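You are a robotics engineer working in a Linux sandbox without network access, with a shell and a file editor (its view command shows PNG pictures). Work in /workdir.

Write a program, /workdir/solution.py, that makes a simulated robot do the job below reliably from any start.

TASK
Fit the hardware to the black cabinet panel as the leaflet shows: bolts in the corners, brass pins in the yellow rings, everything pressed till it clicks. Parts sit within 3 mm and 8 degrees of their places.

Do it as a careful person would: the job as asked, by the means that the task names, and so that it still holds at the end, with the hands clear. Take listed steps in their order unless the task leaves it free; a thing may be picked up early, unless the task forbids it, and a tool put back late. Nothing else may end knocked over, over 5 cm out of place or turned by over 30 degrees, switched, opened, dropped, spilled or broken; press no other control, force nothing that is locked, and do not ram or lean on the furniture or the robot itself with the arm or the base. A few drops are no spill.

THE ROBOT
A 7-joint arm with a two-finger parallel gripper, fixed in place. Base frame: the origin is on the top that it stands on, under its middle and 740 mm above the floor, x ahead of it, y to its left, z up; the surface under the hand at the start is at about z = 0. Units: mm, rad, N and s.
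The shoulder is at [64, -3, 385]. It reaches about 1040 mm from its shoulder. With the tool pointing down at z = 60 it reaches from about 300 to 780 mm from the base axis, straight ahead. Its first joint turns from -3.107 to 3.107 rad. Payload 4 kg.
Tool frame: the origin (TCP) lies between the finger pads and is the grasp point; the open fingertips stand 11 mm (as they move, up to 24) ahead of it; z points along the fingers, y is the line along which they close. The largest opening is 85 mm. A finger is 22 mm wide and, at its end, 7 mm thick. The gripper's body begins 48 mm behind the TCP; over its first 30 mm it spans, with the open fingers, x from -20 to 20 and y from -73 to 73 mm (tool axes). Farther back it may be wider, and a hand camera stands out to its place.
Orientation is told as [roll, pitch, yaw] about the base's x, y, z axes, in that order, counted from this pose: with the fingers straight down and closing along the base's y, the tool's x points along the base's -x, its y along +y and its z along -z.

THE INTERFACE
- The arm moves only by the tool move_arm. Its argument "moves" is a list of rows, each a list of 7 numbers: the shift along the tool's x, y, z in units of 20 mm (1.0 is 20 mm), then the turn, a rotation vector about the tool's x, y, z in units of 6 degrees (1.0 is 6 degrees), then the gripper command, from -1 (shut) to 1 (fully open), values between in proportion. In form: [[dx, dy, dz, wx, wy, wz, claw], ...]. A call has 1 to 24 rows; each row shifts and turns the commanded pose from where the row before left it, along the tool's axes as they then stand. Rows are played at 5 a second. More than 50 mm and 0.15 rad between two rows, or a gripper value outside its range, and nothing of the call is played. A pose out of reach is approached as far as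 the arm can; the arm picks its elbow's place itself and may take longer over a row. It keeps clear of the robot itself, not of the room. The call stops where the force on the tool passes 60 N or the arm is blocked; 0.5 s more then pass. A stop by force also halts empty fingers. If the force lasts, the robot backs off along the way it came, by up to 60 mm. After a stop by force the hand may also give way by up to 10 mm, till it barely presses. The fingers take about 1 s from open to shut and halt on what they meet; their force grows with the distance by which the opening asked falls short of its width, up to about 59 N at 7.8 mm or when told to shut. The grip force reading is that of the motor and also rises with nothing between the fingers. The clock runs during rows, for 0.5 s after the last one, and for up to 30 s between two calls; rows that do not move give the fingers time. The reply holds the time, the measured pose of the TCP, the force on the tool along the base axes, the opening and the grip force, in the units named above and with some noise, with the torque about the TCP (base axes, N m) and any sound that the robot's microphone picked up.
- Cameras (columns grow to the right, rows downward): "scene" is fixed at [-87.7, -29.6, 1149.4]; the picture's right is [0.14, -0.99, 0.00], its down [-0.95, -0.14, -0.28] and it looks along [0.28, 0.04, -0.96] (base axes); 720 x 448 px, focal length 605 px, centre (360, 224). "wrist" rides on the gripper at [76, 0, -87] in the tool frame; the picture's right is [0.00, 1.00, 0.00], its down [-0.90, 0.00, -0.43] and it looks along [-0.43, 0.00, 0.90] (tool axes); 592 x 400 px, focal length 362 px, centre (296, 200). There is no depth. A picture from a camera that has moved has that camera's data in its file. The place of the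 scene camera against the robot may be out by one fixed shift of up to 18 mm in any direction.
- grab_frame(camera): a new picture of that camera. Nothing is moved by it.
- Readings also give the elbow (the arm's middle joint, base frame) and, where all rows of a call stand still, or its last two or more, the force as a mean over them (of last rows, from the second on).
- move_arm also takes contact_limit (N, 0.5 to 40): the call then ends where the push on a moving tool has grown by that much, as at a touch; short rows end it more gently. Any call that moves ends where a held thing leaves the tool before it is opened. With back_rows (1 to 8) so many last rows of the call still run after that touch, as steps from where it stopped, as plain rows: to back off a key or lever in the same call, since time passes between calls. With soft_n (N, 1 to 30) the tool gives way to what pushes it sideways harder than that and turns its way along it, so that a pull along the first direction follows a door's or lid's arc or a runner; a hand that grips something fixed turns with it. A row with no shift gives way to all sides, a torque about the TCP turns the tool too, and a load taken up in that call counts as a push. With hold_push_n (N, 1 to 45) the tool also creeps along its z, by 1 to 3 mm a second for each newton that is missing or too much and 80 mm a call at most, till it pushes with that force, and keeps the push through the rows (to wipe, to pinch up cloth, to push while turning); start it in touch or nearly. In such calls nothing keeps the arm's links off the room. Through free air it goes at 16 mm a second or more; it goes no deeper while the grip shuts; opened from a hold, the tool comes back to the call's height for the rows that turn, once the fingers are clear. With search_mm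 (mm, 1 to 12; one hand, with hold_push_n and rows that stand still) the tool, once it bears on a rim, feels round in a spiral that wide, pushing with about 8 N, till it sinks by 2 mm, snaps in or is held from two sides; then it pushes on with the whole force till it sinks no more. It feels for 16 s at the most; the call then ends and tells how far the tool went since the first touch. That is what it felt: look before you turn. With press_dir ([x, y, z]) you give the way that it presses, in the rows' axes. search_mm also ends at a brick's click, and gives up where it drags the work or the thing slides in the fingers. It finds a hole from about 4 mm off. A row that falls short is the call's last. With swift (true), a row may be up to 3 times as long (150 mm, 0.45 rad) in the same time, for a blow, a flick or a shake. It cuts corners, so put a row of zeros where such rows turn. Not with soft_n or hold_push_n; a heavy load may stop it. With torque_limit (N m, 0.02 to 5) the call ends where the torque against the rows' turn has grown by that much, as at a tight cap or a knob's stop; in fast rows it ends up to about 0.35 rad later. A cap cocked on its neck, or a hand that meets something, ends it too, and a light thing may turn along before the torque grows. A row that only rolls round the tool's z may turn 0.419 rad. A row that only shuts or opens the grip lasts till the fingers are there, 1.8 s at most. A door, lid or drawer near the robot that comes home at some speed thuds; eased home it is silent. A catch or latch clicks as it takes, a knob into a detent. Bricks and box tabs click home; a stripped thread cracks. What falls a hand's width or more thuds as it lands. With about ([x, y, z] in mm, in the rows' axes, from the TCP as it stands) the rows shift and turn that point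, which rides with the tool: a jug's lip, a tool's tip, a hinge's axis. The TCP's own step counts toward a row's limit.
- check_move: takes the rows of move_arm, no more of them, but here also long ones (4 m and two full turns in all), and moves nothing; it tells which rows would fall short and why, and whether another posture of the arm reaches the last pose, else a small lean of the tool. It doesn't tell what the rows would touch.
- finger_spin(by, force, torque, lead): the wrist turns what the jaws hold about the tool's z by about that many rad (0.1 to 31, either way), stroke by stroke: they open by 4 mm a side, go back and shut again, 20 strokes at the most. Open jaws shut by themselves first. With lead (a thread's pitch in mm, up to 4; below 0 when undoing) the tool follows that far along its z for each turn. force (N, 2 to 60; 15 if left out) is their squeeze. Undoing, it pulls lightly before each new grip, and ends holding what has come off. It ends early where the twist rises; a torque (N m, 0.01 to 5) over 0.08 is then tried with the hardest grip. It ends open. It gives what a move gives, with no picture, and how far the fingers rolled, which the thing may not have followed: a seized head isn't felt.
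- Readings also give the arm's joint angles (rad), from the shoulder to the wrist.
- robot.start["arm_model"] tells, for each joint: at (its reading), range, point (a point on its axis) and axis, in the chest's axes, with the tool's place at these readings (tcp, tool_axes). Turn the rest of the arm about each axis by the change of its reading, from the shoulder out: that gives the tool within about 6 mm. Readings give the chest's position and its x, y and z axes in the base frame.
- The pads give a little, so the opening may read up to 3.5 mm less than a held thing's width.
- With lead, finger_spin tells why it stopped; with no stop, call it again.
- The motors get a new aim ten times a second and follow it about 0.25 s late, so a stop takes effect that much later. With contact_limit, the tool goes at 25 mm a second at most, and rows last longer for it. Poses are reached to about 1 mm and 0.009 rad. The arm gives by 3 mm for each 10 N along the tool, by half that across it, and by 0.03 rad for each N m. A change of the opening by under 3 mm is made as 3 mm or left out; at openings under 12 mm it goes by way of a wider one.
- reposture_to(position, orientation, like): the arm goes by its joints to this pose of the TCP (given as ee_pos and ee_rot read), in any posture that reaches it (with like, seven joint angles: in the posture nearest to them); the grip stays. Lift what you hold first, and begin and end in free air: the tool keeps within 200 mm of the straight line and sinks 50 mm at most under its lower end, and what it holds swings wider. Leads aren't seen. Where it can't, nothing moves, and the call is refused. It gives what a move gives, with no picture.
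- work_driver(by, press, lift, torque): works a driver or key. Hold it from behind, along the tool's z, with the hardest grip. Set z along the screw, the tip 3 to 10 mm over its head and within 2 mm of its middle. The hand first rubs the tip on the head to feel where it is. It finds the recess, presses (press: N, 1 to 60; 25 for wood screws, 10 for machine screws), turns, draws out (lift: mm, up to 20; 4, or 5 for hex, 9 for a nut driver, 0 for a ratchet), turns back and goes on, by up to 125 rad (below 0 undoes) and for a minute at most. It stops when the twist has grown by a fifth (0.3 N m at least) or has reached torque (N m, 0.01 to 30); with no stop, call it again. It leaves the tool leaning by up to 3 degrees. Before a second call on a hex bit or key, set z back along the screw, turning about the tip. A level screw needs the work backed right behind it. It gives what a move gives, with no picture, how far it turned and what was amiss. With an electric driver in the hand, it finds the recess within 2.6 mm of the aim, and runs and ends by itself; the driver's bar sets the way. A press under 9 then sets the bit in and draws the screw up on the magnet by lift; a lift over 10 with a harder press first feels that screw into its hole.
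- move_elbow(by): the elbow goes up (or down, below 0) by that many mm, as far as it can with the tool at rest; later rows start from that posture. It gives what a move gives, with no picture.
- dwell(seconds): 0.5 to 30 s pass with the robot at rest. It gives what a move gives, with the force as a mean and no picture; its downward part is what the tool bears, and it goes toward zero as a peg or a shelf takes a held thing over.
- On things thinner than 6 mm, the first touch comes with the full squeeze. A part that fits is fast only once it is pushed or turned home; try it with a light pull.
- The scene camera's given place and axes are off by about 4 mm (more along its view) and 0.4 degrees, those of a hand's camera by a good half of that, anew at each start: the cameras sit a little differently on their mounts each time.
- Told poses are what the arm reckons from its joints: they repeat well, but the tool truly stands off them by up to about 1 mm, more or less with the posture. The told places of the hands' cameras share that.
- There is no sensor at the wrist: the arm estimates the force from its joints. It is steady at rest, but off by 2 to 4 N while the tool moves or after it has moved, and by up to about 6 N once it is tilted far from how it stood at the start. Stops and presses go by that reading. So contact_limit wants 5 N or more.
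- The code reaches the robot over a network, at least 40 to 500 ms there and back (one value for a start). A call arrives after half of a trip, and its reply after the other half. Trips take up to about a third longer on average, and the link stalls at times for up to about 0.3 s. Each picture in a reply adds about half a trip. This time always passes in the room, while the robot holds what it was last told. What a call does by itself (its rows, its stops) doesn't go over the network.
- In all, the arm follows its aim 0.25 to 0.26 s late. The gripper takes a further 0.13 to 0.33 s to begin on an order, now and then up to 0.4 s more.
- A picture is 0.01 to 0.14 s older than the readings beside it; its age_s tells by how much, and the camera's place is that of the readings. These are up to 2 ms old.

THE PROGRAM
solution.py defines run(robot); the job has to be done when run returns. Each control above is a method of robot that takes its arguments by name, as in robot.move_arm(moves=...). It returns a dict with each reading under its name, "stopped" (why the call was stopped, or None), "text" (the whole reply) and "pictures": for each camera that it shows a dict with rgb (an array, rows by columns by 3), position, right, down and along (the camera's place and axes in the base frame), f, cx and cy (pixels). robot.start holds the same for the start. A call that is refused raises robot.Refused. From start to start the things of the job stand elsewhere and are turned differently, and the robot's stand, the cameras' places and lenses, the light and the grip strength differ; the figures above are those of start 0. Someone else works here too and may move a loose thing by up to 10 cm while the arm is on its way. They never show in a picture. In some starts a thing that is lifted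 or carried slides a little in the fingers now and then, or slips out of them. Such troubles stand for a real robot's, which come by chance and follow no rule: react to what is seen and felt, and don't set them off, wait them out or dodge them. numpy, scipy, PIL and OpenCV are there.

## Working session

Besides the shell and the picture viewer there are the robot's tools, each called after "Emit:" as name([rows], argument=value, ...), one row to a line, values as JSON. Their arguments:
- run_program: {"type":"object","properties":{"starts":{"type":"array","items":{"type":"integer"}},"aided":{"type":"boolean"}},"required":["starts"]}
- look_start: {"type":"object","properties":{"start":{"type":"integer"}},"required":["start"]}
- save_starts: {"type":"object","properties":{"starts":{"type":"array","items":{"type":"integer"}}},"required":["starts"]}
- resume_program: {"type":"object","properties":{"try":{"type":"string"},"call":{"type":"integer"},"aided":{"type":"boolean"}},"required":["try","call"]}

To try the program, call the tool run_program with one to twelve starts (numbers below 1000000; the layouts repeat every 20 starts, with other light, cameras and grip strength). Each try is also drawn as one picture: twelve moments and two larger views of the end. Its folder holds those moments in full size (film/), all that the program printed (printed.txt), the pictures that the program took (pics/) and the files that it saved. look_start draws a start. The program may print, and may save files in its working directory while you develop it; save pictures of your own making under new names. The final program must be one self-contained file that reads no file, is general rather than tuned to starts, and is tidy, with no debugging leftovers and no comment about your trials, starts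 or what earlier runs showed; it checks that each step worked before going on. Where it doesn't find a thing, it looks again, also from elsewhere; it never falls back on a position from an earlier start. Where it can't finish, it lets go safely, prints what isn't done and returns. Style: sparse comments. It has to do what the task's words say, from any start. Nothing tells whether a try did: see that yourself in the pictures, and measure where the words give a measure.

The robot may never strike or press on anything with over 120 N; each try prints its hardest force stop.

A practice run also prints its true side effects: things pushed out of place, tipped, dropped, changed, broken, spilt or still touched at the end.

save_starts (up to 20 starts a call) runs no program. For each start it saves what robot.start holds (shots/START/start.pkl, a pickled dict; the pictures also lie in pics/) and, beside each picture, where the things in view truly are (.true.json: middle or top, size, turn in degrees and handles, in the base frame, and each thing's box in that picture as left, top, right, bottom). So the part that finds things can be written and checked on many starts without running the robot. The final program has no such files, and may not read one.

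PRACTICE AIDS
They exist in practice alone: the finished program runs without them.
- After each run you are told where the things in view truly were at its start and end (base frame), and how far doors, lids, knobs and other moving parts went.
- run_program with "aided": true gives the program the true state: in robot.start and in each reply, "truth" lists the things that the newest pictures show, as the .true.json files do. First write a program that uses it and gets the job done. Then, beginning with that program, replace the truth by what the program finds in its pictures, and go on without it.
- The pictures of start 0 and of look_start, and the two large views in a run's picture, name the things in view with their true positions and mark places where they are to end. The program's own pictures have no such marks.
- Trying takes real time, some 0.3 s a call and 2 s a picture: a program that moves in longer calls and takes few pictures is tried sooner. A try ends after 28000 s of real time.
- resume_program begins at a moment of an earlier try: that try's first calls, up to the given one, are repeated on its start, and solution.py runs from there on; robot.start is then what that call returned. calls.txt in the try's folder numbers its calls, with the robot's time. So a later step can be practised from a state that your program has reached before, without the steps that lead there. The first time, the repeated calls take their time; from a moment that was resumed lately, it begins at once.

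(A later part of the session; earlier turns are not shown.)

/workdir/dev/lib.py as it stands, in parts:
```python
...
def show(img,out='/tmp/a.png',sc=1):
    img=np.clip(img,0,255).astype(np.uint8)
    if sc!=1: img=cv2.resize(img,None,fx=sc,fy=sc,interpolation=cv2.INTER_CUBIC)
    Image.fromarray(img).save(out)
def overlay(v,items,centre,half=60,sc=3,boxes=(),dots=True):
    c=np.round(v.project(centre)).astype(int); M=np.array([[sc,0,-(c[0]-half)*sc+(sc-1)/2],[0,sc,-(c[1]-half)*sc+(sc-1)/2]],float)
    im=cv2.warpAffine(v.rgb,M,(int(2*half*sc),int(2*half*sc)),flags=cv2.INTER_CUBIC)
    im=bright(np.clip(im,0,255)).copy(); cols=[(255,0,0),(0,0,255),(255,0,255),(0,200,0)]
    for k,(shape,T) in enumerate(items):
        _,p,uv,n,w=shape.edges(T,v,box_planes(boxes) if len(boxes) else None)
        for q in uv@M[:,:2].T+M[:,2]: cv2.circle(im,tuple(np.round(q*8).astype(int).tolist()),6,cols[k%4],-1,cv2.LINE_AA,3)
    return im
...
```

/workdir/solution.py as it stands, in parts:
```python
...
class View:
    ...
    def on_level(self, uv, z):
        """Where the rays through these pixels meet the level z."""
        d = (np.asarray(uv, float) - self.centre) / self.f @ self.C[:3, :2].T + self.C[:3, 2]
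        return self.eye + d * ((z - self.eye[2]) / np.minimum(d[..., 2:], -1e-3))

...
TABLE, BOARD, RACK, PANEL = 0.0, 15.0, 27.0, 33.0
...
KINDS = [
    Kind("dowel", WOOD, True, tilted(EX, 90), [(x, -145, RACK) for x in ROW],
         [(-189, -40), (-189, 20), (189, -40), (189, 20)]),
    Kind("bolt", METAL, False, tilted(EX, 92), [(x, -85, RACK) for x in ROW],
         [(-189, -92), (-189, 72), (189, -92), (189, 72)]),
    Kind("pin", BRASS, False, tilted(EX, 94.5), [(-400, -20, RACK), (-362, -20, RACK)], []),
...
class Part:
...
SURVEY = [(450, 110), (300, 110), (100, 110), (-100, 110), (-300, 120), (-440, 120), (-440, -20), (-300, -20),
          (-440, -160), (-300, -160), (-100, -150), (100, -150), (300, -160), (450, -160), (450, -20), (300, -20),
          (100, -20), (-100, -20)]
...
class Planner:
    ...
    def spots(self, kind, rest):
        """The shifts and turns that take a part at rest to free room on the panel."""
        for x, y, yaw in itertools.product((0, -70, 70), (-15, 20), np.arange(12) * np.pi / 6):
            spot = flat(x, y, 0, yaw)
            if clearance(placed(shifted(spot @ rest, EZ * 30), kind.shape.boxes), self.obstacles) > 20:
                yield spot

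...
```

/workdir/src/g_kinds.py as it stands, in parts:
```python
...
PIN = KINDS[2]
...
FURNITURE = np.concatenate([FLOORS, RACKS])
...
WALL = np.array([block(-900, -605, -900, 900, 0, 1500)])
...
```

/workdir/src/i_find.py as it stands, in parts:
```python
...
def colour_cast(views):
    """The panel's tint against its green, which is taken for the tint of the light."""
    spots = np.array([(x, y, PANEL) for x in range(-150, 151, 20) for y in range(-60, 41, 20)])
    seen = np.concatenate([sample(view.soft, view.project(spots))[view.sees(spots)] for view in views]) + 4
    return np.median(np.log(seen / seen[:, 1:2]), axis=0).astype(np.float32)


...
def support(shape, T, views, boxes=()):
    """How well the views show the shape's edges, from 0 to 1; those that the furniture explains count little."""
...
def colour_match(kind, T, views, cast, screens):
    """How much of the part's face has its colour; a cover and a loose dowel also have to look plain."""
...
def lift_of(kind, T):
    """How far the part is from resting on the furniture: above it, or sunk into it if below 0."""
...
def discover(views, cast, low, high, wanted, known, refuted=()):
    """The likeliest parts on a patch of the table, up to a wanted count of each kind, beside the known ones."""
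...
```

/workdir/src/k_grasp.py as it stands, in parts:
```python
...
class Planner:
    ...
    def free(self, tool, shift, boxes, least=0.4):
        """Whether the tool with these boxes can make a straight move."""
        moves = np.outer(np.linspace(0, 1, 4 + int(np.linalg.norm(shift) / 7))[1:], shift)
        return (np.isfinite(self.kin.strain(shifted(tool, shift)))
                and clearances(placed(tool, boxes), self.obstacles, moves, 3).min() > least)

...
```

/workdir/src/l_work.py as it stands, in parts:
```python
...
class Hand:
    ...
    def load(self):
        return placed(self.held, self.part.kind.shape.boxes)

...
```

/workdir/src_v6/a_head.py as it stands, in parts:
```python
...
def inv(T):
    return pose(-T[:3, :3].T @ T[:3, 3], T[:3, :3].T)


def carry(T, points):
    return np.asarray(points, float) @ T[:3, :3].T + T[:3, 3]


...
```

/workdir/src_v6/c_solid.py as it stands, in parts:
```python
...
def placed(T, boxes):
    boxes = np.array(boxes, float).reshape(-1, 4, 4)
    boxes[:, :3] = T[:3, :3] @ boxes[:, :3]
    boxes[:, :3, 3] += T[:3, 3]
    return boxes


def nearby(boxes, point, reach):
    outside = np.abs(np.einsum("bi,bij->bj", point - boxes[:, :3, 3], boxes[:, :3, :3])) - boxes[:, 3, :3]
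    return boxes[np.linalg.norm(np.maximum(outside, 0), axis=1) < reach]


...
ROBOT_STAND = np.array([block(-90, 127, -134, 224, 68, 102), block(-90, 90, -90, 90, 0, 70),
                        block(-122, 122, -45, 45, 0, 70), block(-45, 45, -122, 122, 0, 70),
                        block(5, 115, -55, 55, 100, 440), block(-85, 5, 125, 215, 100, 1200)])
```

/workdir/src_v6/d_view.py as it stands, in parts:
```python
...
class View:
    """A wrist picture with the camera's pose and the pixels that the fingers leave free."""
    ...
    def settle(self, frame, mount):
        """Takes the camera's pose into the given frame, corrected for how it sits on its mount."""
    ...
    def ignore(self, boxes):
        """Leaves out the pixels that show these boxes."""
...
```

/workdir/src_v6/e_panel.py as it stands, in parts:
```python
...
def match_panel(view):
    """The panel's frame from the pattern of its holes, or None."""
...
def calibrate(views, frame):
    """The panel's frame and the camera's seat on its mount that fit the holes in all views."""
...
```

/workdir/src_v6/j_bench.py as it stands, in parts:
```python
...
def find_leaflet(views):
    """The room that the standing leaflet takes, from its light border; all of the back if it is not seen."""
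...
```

```bash
cd /workdir; sed -n 223,312p solution.py; sed -n 440,600p solution.py
```

```text
# ---------------------------------------------------------------- pictures

CORNERS = np.array(list(itertools.product((-1.0, 1.0), repeat=3)))


def corners_of(boxes):
    return (CORNERS * boxes[:, None, 3, :3]) @ boxes[:, :3, :3].transpose(0, 2, 1) + boxes[:, None, :3, 3]


def sample(image, uv):
    """Bilinear values of an image at any array of pixel places."""
    uv = np.asarray(uv, np.float32)
    rows = uv.reshape(-1, uv.shape[-2], 2)
    parts = [cv2.remap(image, rows[i:i + 30000], None, cv2.INTER_LINEAR, borderMode=cv2.BORDER_REPLICATE)
             for i in range(0, len(rows), 30000)]
    return np.concatenate(parts).reshape(uv.shape[:-1] + image.shape[2:])


class View:
    """A wrist picture with the camera's pose and the pixels that the fingers leave free."""

    def __init__(self, picture, gap):
        self.rgb = np.asarray(picture["rgb"], np.uint8)
        axes = np.array([picture["right"], picture["down"], picture["along"]], float).T
        self.told = pose(picture["position"], Rotation.from_matrix(axes).as_matrix())
        self.f = float(picture["f"])
        self.centre = np.array([picture["cx"], picture["cy"]]) - 0.5
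        self.gap = gap
        self.soft = cv2.GaussianBlur(self.rgb.astype(np.float32), (0, 0), 0.6)
        light = self.soft.mean(axis=2)
        red, green, blue = cv2.split(cv2.GaussianBlur(self.soft, (0, 0), 0.55))
        tones = np.dstack([light, 1.5 * (red - green), 1.5 * (green - blue)])
        dx, dy = (cv2.Scharr(tones, -1, *order) / 32 for order in ((1, 0), (0, 1)))
        xx, xy, yy = (dx * dx).sum(axis=2), (dx * dy).sum(axis=2), (dy * dy).sum(axis=2)
        noise = 2.0 * float(np.sqrt(np.percentile((xx + yy)[::3, ::3], 40))) + 0.025 * cv2.GaussianBlur(light, (0, 0), 3)
        # The squared slope of the picture, as a vector at twice the slope's angle.
        self.slopes = np.dstack([xx - yy, 2 * xy]) / (noise[..., None] + 1e-3) ** 2
        self.settle(np.eye(4), np.eye(4))

    def settle(self, frame, mount):
        """Takes the camera's pose into the given frame, corrected for how it sits on its mount."""
        self.C = CAMERA @ mount
        free = np.full(self.rgb.shape[:2], 255, np.uint8)
        tip, y = tip_reach(self.gap), self.gap / 2 + 0.7
        links = [block(-w, w, s * y, s * (y + thick), tip - back, tip - front) for s in (1, -1)
                 for w, thick, front, back in ((11, 7.5, 2, 42), (8, 15, 5, 42), (15, 31, 42, 70))]
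        for box in corners_of(np.array(links)):
            self.paint(free, box, 0)
        free = cv2.erode(free, np.ones((7, 7) if self.gap > 70 else (3, 1), np.uint8))
        self.free = np.pad(free[3:-3, 3:-3], 3) > 0
        self.C = inv(frame) @ self.told @ mount
        self.furniture = None
        return self

    def ignore(self, boxes):
        """Leaves out the pixels that show these boxes."""
        free = self.free.astype(np.uint8)
        for box in corners_of(boxes):
            ahead = (box - self.eye) @ self.C[:3, 2] - 10
            cuts = [(box[i] * ahead[j] - box[j] * ahead[i]) / (ahead[j] - ahead[i])
                    for i in range(8) for j in range(8) if ahead[i] > 0 > ahead[j]]
            if ahead.max() > 0:
                self.paint(free, np.array([*box[ahead > 0], *cuts]), 0)
        self.free = free > 0
        return self

    @property
    def eye(self):
        return self.C[:3, 3]

    def project(self, points):
        p = (np.asarray(points, float) - self.C[:3, 3]) @ self.C[:3, :3]
        return p[..., :2] * (self.f / np.maximum(p[..., 2:], 5.0)) + self.centre

    def on_level(self, uv, z):
        """Where the rays through these pixels meet the level z."""
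        d = (np.asarray(uv, float) - self.centre) / self.f @ self.C[:3, :2].T + self.C[:3, 2]
        return self.eye + d * ((z - self.eye[2]) / np.minimum(d[..., 2:], -1e-3))

    def shows(self, uv):
        u, v = np.moveaxis(np.clip(np.round(uv), 0, np.array(self.free.shape[::-1]) - 1).astype(int), -1, 0)
        return self.free[v, u]

    def sees(self, points):
        return self.shows(self.project(points))

    def paint(self, image, points, value):
        cv2.fillConvexPoly(image, cv2.convexHull(np.round(self.project(points) * 8).astype(np.int32)), value, shift=3)


# ---------------------------------------------------------------- shapes

def slab(x0, x1, y0, y1, z0, z1, bevel=0.0):
    """The corners of a box whose top edges may be bevelled."""
    levels = [(z0, 0), (z1 - bevel, 0), (z1, bevel)] if bevel else [(z0, 0), (z1, 0)]
    return np.array([(x, y, z) for z, b in levels for x in (x0 + b, x1 - b) for y in (y0 + b, y1 - b)], float)


def turned(x, y, *profile, sides=16):
    """The corners of an upright round body, from pairs of height and radius."""
    angles = (np.arange(sides) + 0.5) * 2 * np.pi / sides
    return np.array([(x + r * np.cos(a), y + r * np.sin(a), z) for z, r in profile for a in angles])


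def prism(outline, z0, z1):
    return np.array([(x, y, z) for z in (z0, z1) for x, y in outline], float)


def box_planes(boxes):
    normals = np.concatenate([boxes[:, :3, :3], -boxes[:, :3, :3]], axis=2).transpose(0, 2, 1)
    offsets = -np.einsum("bfi,bi->bf", normals, boxes[:, :3, 3]) - np.tile(boxes[:, 3, :3], 2)
    return np.dstack([normals, offsets]).reshape(-1, 4), np.arange(len(boxes)) * 6


def hidden(points, eye, planes, starts, slack=0.15):
    """Whether the lines from the points to the eye pass through one of some convex bodies."""
    if not len(planes) or not len(points):
        return np.zeros(len(points), bool)
    a = planes[:, :3] @ points.T + planes[:, 3:] + slack
    b = (planes[:, :3] @ eye + planes[:, 3] + slack)[:, None] - a
    t = -a / np.where(np.abs(b) < 1e-9, 1e-9, b)
    enter = np.maximum.reduceat(np.where(b < -1e-9, t, 0), starts)
    leave = np.minimum.reduceat(np.where(b < -1e-9, 1, t), starts)
    return (np.maximum(enter, 0) < np.minimum(leave, 1)).any(axis=0)


class Shape:
    """A body of convex pieces, with flat marks on it, as points along its edges and on its faces."""

    def __init__(self, pieces, marks=(), spacing=1.6):
        self.pieces = list(pieces)
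        self.corners = np.concatenate(self.pieces)
        self.middle = (self.corners.min(axis=0) + self.corners.max(axis=0)) / 2
        self.radius = np.linalg.norm(self.corners - self.middle, axis=1).max()
        self.boxes = np.array([block(*np.column_stack([p.min(axis=0), p.max(axis=0)]).ravel()) for p in self.pieces])
        planes, edges, skin, first = [], [], [], 0
        for points in self.pieces:
            hull = ConvexHull(points)
            planes.append(np.unique(hull.equations.round(5), axis=0))
            for f, (corners, neighbours) in enumerate(zip(hull.simplices, hull.neighbors)):
                n, (a, b, c) = hull.equations[f, :3], points[corners]
                skin += [((u * a + v * b + (1 - u - v) * c), n, np.linalg.norm(np.cross(b - a, c - a)))
                         for u, v in ((0.2, 0.2), (0.6, 0.2), (0.2, 0.6))]
                for k, g in enumerate(neighbours):
                    if g > f and n @ hull.equations[g, :3] < 0.9999:
                        edges.append((*(first + np.delete(corners, k)), n, hull.equations[g, :3], False))
            first += len(points)
        for outline, normal in marks:
            n = len(outline)
            edges += [(first + k, first + (k + 1) % n, np.array(normal), np.array(normal), True) for k in range(n)]
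            first += n
        self.planes, self.starts = np.concatenate(planes), np.cumsum([0] + [len(p) for p in planes[:-1]])
        self.skin, self.skin_normals, self.skin_areas = (np.array(column) for column in zip(*skin))
        nodes = np.concatenate([self.corners] + [outline for outline, _ in marks])
        i, j, one, other, drawn = (np.array(column) for column in zip(*edges))
        length = np.linalg.norm(nodes[j] - nodes[i], axis=1)
        count = np.ceil(length / spacing).astype(int)
        e = np.repeat(np.arange(len(i)), count)
        t = np.concatenate([(np.arange(n) + 0.5) / n for n in count])[:, None]
        points, bend = nodes[i[e]] * (1 - t) + nodes[j[e]] * t, np.sum(one * other, axis=1)[e]
        left, right, over = (self.depths(points + 0.1 * (a * one[e] + b * other[e])) > 0
                             for a, b in ((1, -1), (-1, 1), (1, 1)))
        seam = (bend < 0.3) & (left != right) & ~over
        e, bend, self.points = e[~seam], bend[~seam], points[~seam]
        self.runs, self.one, self.other = (nodes[j] - nodes[i])[e] / count[e, None], one[e], other[e]
        self.crease = np.where(drawn[e], 0.7, np.where(bend < 0.3, 0.8, np.where(bend < 0.85, 0.3, 0.0)))

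    def depths(self, points):
        """How deep the points lie in the body; below 0 outside it."""
        return -np.maximum.reduceat(self.planes[:, :3] @ points.T + self.planes[:, 3:], self.starts).min(axis=0)

    def core(self):
        """Points spread through the inside of the body."""
        points = np.random.default_rng(0).uniform(self.corners.min(axis=0), self.corners.max(axis=0), (3000, 3))
        return points[self.depths(points) > 0.6][:200]

    def showing(self, eye):
        """The indices and weights of the edge points that show toward an eye in the shape's own frame."""
        ray = eye - self.points
        a, b = np.sum(self.one * ray, axis=1) > 0, np.sum(self.other * ray, axis=1) > 0
        weight = np.where(a != b, 1.0, self.crease * a)
        k = np.nonzero(weight)[0]
        k = k[~hidden(self.points[k], eye, self.planes, self.starts)]
        return k, weight[k]

    def edges(self, T, view, screens=None):
        """The edge points that a view shows: index, place, pixel, normal in the picture and weight."""
        k, weight = self.showing(carry(inv(T), view.eye))
        p = carry(T, self.points[k])
        if screens is not None:
            keep = ~hidden(p, view.eye, *screens, slack=0.7)
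            k, p, weight = k[keep], p[keep], weight[keep]
        uv = view.project(p)
        run = view.project(p + self.runs[k] @ T[:3, :3].T) - uv
        length = np.linalg.norm(run, axis=1) + 1e-9
        keep = view.shows(uv)
        normal = run[:, ::-1] * (-1, 1) / length[:, None]
        return k[keep], p[keep], uv[keep], normal[keep], (weight * length)[keep]


def edge_peaks(view, uv, normal, offsets):
    """How clearly an edge crosses each normal at each offset, from 0 to 1."""
    slopes = sample(view.slopes, uv[:, None] + normal[:, None] * offsets[:, None])
    nx, ny = normal.T[..., None]
    strength = np.sqrt(np.maximum(slopes[..., 0] * (nx ** 2 - ny ** 2) + slopes[..., 1] * 2 * nx * ny, 0))
    top = ndimage.maximum_filter1d(strength, 5, axis=1) + 1e-6
    return (strength / top) ** 4 * top ** 2 / (top ** 2 + 1)


def stiffness(shifts, turns, axes=np.eye(3)):
    """How firmly a guess is trusted, from its spread along and about three axes."""
    S = np.zeros((6, 6))
    S[:3, :3] = axes / np.square(np.ones(3) * shifts) @ axes.T
    S[3:, 3:] = axes / np.square(np.ones(3) * turns) @ axes.T
    return S


def fit(shape, guess, views, trust, boxes=(), reach=3.0):
    """The pose near the guess at which the shape's edges lie on those in the views."""
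    screens = box_planes(boxes) if len(boxes) else None
    pivot = pose(shape.middle)
    start = T = guess @ pivot
    scales = [view.f / np.linalg.norm(view.eye - T[:3, 3]) for view in views]
    spread = max(reach * np.mean(scales) / 2, 0.8)
    while True:
        offsets = np.arange(-np.ceil(5 * spread + 3), np.ceil(5 * spread + 3) + 1) / 2
        rows = []
        for view in views:
            _, p, uv, normal, weight = shape.edges(T @ inv(pivot), view, screens)
            if len(p):
                depth = (p - view.eye) @ view.C[:3, 2]
                g = np.column_stack([normal * view.f, -np.sum(normal * (uv - view.centre), axis=1)])
                g = g @ view.C[:3, :3].T / depth[:, None]
                rows.append((np.hstack([g, np.cross(p - T[:3, 3], g)]), edge_peaks(view, uv, normal, offsets), weight))
        if not rows:
            return guess
        J, peaks, weight = (np.concatenate(column) for column in zip(*rows))
        strayed = np.concatenate([T[:3, 3] - start[:3, 3], turn_of(T[:3, :3] @ start[:3, :3].T)])
        step = np.zeros(6)
        for _ in range(6):
            pull = peaks * np.exp(-0.5 * ((offsets - (J @ step)[:, None]) / spread) ** 2)
            mass = pull.sum(axis=1) + 1e-9
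            w = weight * mass / (mass + 0.6) / (8 * spread ** 2)
            step = np.linalg.solve((J.T * w) @ J + trust, (J.T * w) @ (pull @ offsets / mass) - trust @ strayed)
        T = nudged(T, step)
        if spread <= 0.8:
            return T @ inv(pivot)
        spread = max(spread * 0.6, 0.8)
```

```bash
cd /workdir; cat > dev/t_408c.py <<'E'
from lib import *
import json
def pic(f,gap=85):
    j=json.load(open(f[:-4]+'.json')); j['rgb']=np.array(Image.open(f).convert('RGB'))
    v=View(j,gap); v.name=os.path.basename(f); return v
d='/workdir/runs/029_start408'
F=sorted(glob.glob(d+'/pics/*_wrist.png'),key=lambda f:int(os.path.basename(f).split('_')[0]))
V=[pic(f) for f in F[1:7]]; frame=match_panel(V[0]); frame,mount=calibrate(V,frame); cast=colour_cast([v.settle(frame,mount) for v in V])
leaf=find_leaflet(V); print('leaflet',leaf[0], 'cast',cast)
tall=np.concatenate([leaf,placed(inv(frame),[*ROBOT_STAND,*placed(frame,WALL)])])
mid=carry(inv(frame),(478,-108,5)); print(mid)
rows=[]
for pair in ((123,124),(149,150),(155,156),(181,182),(264,265)):
    ims=[]
    for masked in (True,False):
        W=[pic(F[k]).settle(frame,mount) for k in pair]
        if masked: W=[v.ignore(tall) for v in W]
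        f=discover(W,cast,mid[:2]-55,mid[:2]+55,{PIN:1},[])
        for p in f:
            sc=nearby(FURNITURE,p.middle,70)
            print(pair,masked,p.middle,'score %.2f sup %.2f col %.2f lift %.1f'%(p.score,support(PIN.shape,p.T,W,sc),colour_match(PIN,p.T,W,cast,sc),lift_of(PIN,p.T)),p.T[:3,2])
        if not f: print(pair,masked,'none')
        for v in W:
            if masked: v.rgb=np.where(v.free[...,None],v.rgb,v.rgb//2+np.array([0,0,100],np.uint8))
            ims.append(overlay(v,[(PIN.shape,p.T) for p in f],mid,50,3))
    rows.append(np.hstack(ims))
show(np.vstack(rows))
E
python dev/t_408c.py
```

```text
leaflet [[  1.     0.03   0.02 -16.27]
 [ -0.03   0.89   0.45 281.8 ]
 [  0.    -0.45   0.89 115.02]
 [214.    47.   151.     1.  ]] cast [ 0.05  0.   -0.03]
[-22.68 147.76   4.97]
(123, 124) True [-19.53 149.86   4.9 ] score 0.63 sup 0.63 col 0.98 lift 0.2 [ 1.   -0.06 -0.08]
(123, 124) False [-19.53 149.86   4.9 ] score 0.63 sup 0.63 col 0.98 lift 0.2 [ 1.   -0.06 -0.08]
(149, 150) True [-18.59 150.43   4.81] score 0.58 sup 0.61 col 0.89 lift 0.1 [ 1.   -0.05 -0.08]
(149, 150) False [-18.59 150.43   4.81] score 0.58 sup 0.61 col 0.89 lift 0.1 [ 1.   -0.05 -0.08]
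(155, 156) True [-19.12 149.75   4.79] score 0.69 sup 0.72 col 0.92 lift 0.1 [ 1.   -0.06 -0.08]
(155, 156) False [-19.12 149.75   4.79] score 0.69 sup 0.72 col 0.92 lift 0.1 [ 1.   -0.06 -0.08]
(181, 182) True [-19.29 149.87   4.82] score 0.70 sup 0.71 col 0.97 lift 0.2 [ 1.   -0.06 -0.08]
(181, 182) False [-19.29 149.87   4.82] score 0.70 sup 0.71 col 0.97 lift 0.2 [ 1.   -0.06 -0.08]
(264, 265) True [-18.95 149.75   4.78] score 0.73 sup 0.73 col 0.99 lift 0.1 [ 1.   -0.06 -0.08]
(264, 265) False [-18.95 149.75   4.78] score 0.73 sup 0.73 col 0.99 lift 0.1 [ 1.   -0.06 -0.08]
```

View /tmp/a.png

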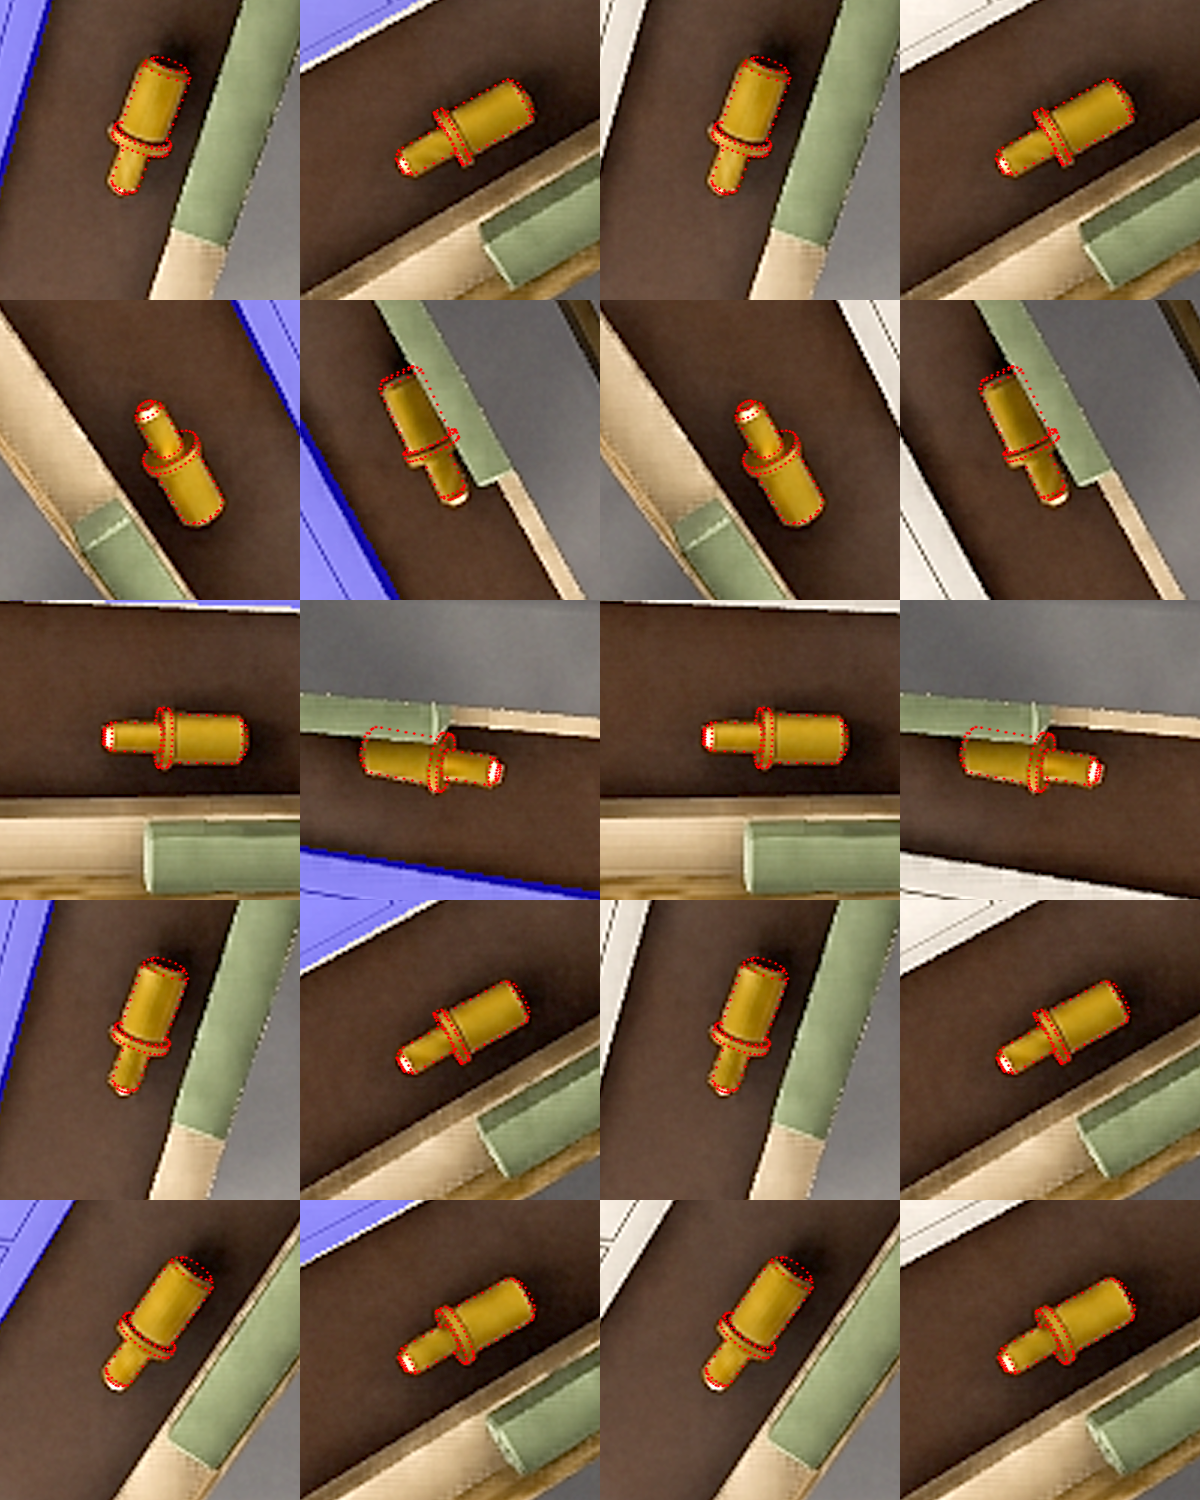

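```bash
cd /workdir; cat > dev/t_408d.py <<'E'
from lib import *
import json
def pic(f,gap=85):
    j=json.load(open(f[:-4]+'.json')); j['rgb']=np.array(Image.open(f).convert('RGB'))
    v=View(j,gap); v.name=os.path.basename(f); return v
d='/workdir/runs/029_start408'
F=sorted(glob.glob(d+'/pics/*_wrist.png'),key=lambda f:int(os.path.basename(f).split('_')[0]))
V=[pic(f) for f in F[1:7]]; frame=match_panel(V[0]); frame,mount=calibrate(V,frame); cast=colour_cast([v.settle(frame,mount) for v in V])
leaf=find_leaflet(V)
tall=np.concatenate([leaf,placed(inv(frame),[*ROBOT_STAND,*placed(frame,WALL)])])
def views(ks): return [pic(F[k]).settle(frame,mount).ignore(tall) for k in ks]
def rep(t,f):
    print(t)
    for p in f: print('  ',p.kind.name,carry(frame,p.middle),'%.2f'%p.score,p.T[:3,2])
low,high=np.min(SURVEY,axis=0)-120,np.max(SURVEY,axis=0)+120
f=discover(views(range(7,25)),cast,low,high,{k:len(k.homes) for k in KINDS},[]); rep('first',f)
known=[p for p in f if p.kind not in (DOWEL,BOLT,PIN)]+[Part(k,T) for k in (DOWEL,BOLT) for T in k.places]+[Part(PIN,PIN.places[0])]
for ks in (range(94,98),range(99,103),range(105,123),range(125,129),range(151,155),range(157,161)):
    W=views(ks); spots=np.array([v.on_level(v.centre,BOARD)[:2] for v in W])
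    rep(str(ks),discover(W,cast,spots.min(0)-120,spots.max(0)+120,{PIN:1},known))
E
python dev/t_408d.py; sed -n 756,1000p solution.py
```

```text
first
   hanger cover [405.3  149.66  25.67] 0.80 [-0.    0.01  1.  ]
   dowel [185.55 174.82  30.14] 0.76 [ 0. -0.  1.]
   dowel [185.48 129.73  30.17] 0.76 [ 0.01 -0.    1.  ]
   hinge cover [ 422.69 -510.19   31.81] 0.65 [ 0.02 -0.    1.  ]
   plate [ 184.52 -409.93   27.51] 0.62 [-0.01 -0.    1.  ]
   bolt [245.63 219.51  39.33] 0.59 [-0.01 -0.01  1.  ]
   hinge cover [ 422.73 -410.44   31.78] 0.57 [0.02 0.   1.  ]
   bolt [245.84 264.62  39.29] 0.56 [ 0. -0.  1.]
   bolt [245.46 174.6   39.28] 0.55 [-0.02 -0.    1.  ]
   bolt [245.44 129.62  39.4 ] 0.53 [0. 0. 1.]
   hinge [ 168.83 -596.92   11.06] 0.71 [-0.04 -0.08  1.  ]
   hinge [ 282.28 -439.47   25.88] 0.66 [-0.07 -0.06  1.  ]
   hanger [460.69 268.96  31.41] 0.48 [0.21 0.44 0.87]
   plate [ 305.11 -584.55   21.51] 0.68 [ 0.68  0.74 -0.  ]
   clip [341.83 187.74  22.1 ] 0.79 [-0.2  -0.98 -0.  ]
   clip [343.73 120.25  22.16] 0.73 [ 0.7  -0.71  0.  ]
   dowel [458.17 194.27  18.97] 0.79 [0.42 0.91 0.  ]
   dowel [261.7  298.24  18.86] 0.61 [ 0.71 -0.7  -0.  ]
   pin [229.17 289.82  19.74] 0.52 [-0.24 -0.97 -0.08]
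   pin [373.93 250.9   25.91] 0.50 [-0.26 -0.38  0.89]
# ---------------------------------------------------------------- moving

def steps(A, B, step=45.0):
    d, a = apart(A, B)
    n = int(max(1, np.ceil(d / step), np.ceil(a / 0.14)))
    return [between(A, B, (i + 1) / n) for i in range(n)]


def hand_boxes(gap):
    return np.concatenate([finger_boxes(gap), body_boxes(gap)])


def lowest(T, boxes):
    return corners_of(placed(T, boxes))[..., 2].min()


class Arm:
    """The robot's controls, with poses in the working frame."""

    def __init__(self, robot):
        self.robot = robot
        self.kin = Kinematics(robot.start)
        self.frame, self.mount = np.eye(4), np.eye(4)
        self.opening, self.holding = 85.0, None
        self.clicks = self.pops = 0
        self.read(robot.start)
        self.aim = self.T

    def adopt(self, frame, mount):
        change = inv(frame) @ self.frame
        self.T, self.aim = change @ self.T, change @ self.aim
        self.frame = self.kin.frame = frame
        self.mount = mount

    def read(self, reply):
        R = Rotation.from_euler("xyz", reply["ee_rot"]).as_matrix() @ DOWN
        self.T = inv(self.frame) @ pose(reply["ee_pos"], R)
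        self.q = np.array(reply["joint angles"])
        self.gap = reply["finger_gap"]
        self.force = np.array(reply.get("mean force", reply["force"])) @ self.frame[:3, :3]
        heard = " ".join(line for line in reply.get("text", "").split("\n") if line.startswith("heard"))
        self.clicks += "snap" in heard or "click" in heard
        self.pops += "pop" in heard
        return reply

    def play(self, poses, **options):
        """Runs through the poses; false if the arm stopped short."""
        rows, at = [], self.aim
        for T in poses:
            D = inv(at) @ T
            rows.append([float(v) for v in (*D[:3, 3] / 20, *turn_of(D[:3, :3]) / (6 * DEG), self.opening / 42.5 - 1)])
            at = T
        for i in range(0, len(rows), 24):
            try:
                reply = self.read(self.robot.move_arm(moves=rows[i:i + 24], **options))
            except self.robot.Refused as refusal:
                raise Trouble(f"a move was refused: {refusal}")
            stopped = reply["stopped"] or "out of reach" in reply["text"]
            self.aim = self.T if stopped else poses[min(i + 23, len(poses) - 1)]
            self.check_grip()
            if stopped:
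                return False
        return True

    def check_grip(self):
        if self.holding and not self.holding - 4.5 < self.gap < self.holding + 3:
            self.holding = self.gap if self.gap > 2.5 else None
            raise Trouble("the part has shifted in the fingers" if self.holding else "the part has slipped out")

    def line(self, T, step=45.0, **options):
        return self.play(steps(self.aim, T, step), **options)

    def glide(self, T, **options):
        """Moves on to a pose, making up for how far the arm now stands off its aim."""
        return self.line(T @ inv(self.T) @ self.aim, **options)

    def grip(self, opening):
        self.opening = float(opening)
        self.play([self.aim])

    def take(self, width):
        """Shuts the fingers on a thing of this width; false, and open again, if they find none."""
        opening = self.opening
        self.grip(0)
        if width - 4.5 < self.gap < width + 3:
            self.holding = width
        else:
            self.grip(opening)
        return self.holding is not None

    def release(self):
        self.holding = None
        self.grip(min(max(self.gap + 7, 13), 85))

    def reposture(self, q):
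        """Goes by the joints to these angles; false if the arm will not."""
        B = self.kin.chain(q)[0]
        angles = Rotation.from_matrix(B[:3, :3] @ DOWN).as_euler("xyz")
        try:
            self.read(self.robot.reposture_to(position=B[:3, 3].tolist(), orientation=angles.tolist(), like=q.tolist()))
        except self.robot.Refused:
            return False
        self.aim = self.T
        self.check_grip()
        return True

    def sort_out(self, goal, obstacles, boxes):
        """Brings the joints back to the posture that is reckoned with, over the hand's place or over the goal."""
        self.line(self.raised(self.T, boxes, 130))
        options = []
        for T, height in itertools.product((self.T, goal), (130, 210, 290, 370)):
            T = self.raised(T, boxes, height)
            if np.isfinite(self.kin.strain(T)):
                q = self.kin.solve(T)
                path = np.linspace(self.q, q, 2 * int(np.abs(q - self.q).max() / 0.4) + 3)
                room = min(clearance(placed(self.kin.forward(p), boxes), obstacles, 25) for p in path[1:])
                options.append((self.kin.strain(T) + apart(self.T, T)[0] / 200 - room / 3, path))
        for _, path in cheapest(options, 1):
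            if not self.reposture(path[-1]):
                for q in path[2::2]:
                    self.reposture(q)

    def in_posture(self):
        """Whether the joints stand about as they are reckoned to."""
        q = self.kin.solve(self.aim)
        if q is None or abs(self.q[2]) > 0.4 or abs(self.q[6]) > 2.98:
            return False
        roll = (self.q - q)[[4, 6]] @ self.kin.signs[[4, 6]]
        return abs(self.q[4] - q[4]) < 1.5 and abs(roll) < 1.5

    def swing(self, A, B):
        """Poses from A to B on a straight line in joint space."""
        qa, qb = self.kin.solve(A), self.kin.solve(B)
        Da, Db = inv(self.kin.forward(qa)) @ A, inv(self.kin.forward(qb)) @ B
        n = int(np.abs(qb - qa).sum() / 0.05) + 2
        fine = [self.kin.forward(qa + (qb - qa) * t) @ between(Da, Db, t) for t in np.linspace(0, 1, n)]
        path = [A]
        for T, after in zip(fine[1:-1], fine[2:]):
            d, a = apart(path[-1], after)
            if d > 45 or a > 0.14:
                path += steps(path[-1], T)
        return path[1:] + steps(path[-1], B)

    def raised(self, T, boxes, height):
        """An easy pose over T at which the boxes clear a height."""
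        lift = EZ * max(0.0, height - lowest(T, boxes))
        outward = unit((T[:3, 3] - inv(self.frame)[:3, 3]) * (1, 1, 0))
        options = [shifted(T, lift + outward * out) for out in (0, 40, -40, 80, 120)]
        return min(options, key=lambda V: self.kin.strain(V) + np.linalg.norm(V[:2, 3] - T[:2, 3]) / 60)

    def leg(self, A, B):
        """Poses from A to B, on a straight line where that lies within reach."""
        line = steps(A, B)
        reached = [self.kin.solve(T) is not None for T in [A] + line]
        return self.swing(A, B) if reached[0] and reached[-1] and not all(reached) else line

    def tucked_in(self, T):
        """An easy pose with the fingers down, high up before the robot and on the side of T."""
        side = np.clip(heading(carry(self.frame, T[:3, 3])), -0.9, 0.9)
        options = [inv(self.frame) @ pose(turn(EZ * side) @ (380, 0, 320), tool_axes(side + yaw))
                   for yaw in np.arange(30, 331, 30) * DEG]
        return min(options, key=lambda V: np.abs(self.kin.solve(V) - self.kin.solve(T)).max())

    def ways(self, goal, boxes):
        """Paths to the goal: direct, over ever greater heights, and at last with the arm tucked in."""
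        for tucked, height in itertools.product((False, True), (0, 90, 140, 200, 290, 380)):
            A, B = (self.raised(T, boxes, height) if height else T for T in (self.aim, goal))
            if self.kin.solve(A) is not None and self.kin.solve(B) is not None:
                stops = [A, self.tucked_in(A), self.tucked_in(B), B] if tucked else [A, B]
                path = [T for pair in zip(stops, stops[1:]) for T in self.swing(*pair)]
                yield self.leg(self.aim, A) + path + self.leg(B, goal) if height else path

    def route(self, goal, obstacles, boxes):
        """Poses to the goal along which the room round the boxes grows from what it is at the two ends."""
        def room(T):
            return clearance(placed(T, boxes), obstacles)

        def wanted(T):
            return min(20, *(min(start, 12) + np.dot(apart(T, end), (0.12, 15)) - 1 for end, start in ends))

        ends = [(T, room(T)) for T in (self.aim, goal)]
        best, widest = None, -np.inf
        for path in self.ways(goal, boxes):
            checks = [between(T, after, t) for T, after in zip([self.aim] + path, path) for t in (0.34, 0.67, 1)]
            rooms = np.array([room(T) for T in checks])
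            spare = min(rooms - [wanted(T) for T in checks])
            if spare > widest + 0.5 and rooms.min() > min(ends[0][1], ends[1][1], 3) - 2:
                best, widest = path, spare
            if widest >= 0:
                break
        if best is None:
            raise Trouble("there is no free way")
        return best

    def spread(self, opening, obstacles):
        """Changes the opening of the empty fingers, after rising if they have no room for that."""
        if opening != self.opening:
            swept = np.concatenate([hand_boxes(gap) for gap in np.linspace(self.gap, opening, 7)])
            lifts = np.outer(np.arange(0, 81, 10), EZ)
            lift = lifts[np.argmax(clearances(placed(self.aim, swept), obstacles, lifts, 5))]
            if lift.any():
                self.line(shifted(self.aim, lift))
            self.grip(opening)

    def travel(self, goal, obstacles, load=()):
        """Takes the hand, with the boxes of its load, to a pose by a free way."""
        boxes = np.concatenate([hand_boxes(self.gap), np.reshape(load, (-1, 4, 4))])
        sorted_out = False
        for _ in range(4):
            if self.kin.solve(self.aim) is None:
                self.line(self.raised(self.aim, boxes, lowest(self.aim, boxes) + 20))
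            arrived = self.play(self.route(goal, obstacles, boxes))
            d, a = apart(self.T, goal)
            if arrived and d < 3.5 and a < 0.03 and (sorted_out or self.in_posture()):
                return
            self.aim = self.T
            if not arrived or not self.in_posture():
                self.sort_out(goal, obstacles, boxes)
                sorted_out = True
        raise Trouble("the arm did not arrive")

    def look(self):
        picture = self.robot.grab_frame(camera="wrist")["pictures"]["wrist"]
        return View(picture, self.gap).settle(self.frame, self.mount)

    def viewpoint(self, target, distance, toward, obstacles, spread=(0, 12, 24), yaws=24):
        """An easy tool pose whose camera faces the target from about the direction toward, or None."""
        options = []
        across = unit(np.cross(toward, (0.6, 0.8, 0.01)))
        for off in spread:
            for around in np.arange(8 if off else 1) * np.pi / 4:
                z = -turn(turn(toward * around) @ across * off * DEG) @ toward
                for yaw in (np.arange(yaws) * 2 * np.pi / yaws if np.isscalar(yaws) else yaws):
                    y = np.array([np.cos(yaw), np.sin(yaw), 0])
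                    x = unit(np.cross(y, z))
                    T = pose(target - z * distance, np.column_stack([x, np.cross(z, x), z])) @ inv(CAMERA)
                    strain = self.kin.strain(T)
                    if np.isfinite(strain) and T[2, 2] < -0.2:
                        options.append((off / 10 + 2 * strain + 0.3 * np.abs(self.kin.solve(T) - self.q).max(), T))
        for _, T in sorted(options, key=lambda option: option[0]):
            if clearance(placed(T, hand_boxes(85)), obstacles) > 20:
                return T
        return None

Traceback (most recent call last):
  File "/workdir/dev/t_408d.py", line 17, in <module>
    known=[p for p in f if p.kind not in (DOWEL,BOLT,PIN)]+[Part(k,T) for k in (DOWEL,BOLT) for T in k.places]+[Part(PIN,PIN.places[0])]
                                          ^^^^^
NameError: name 'DOWEL' is not defined. Did you mean: 'DOWN'?
```

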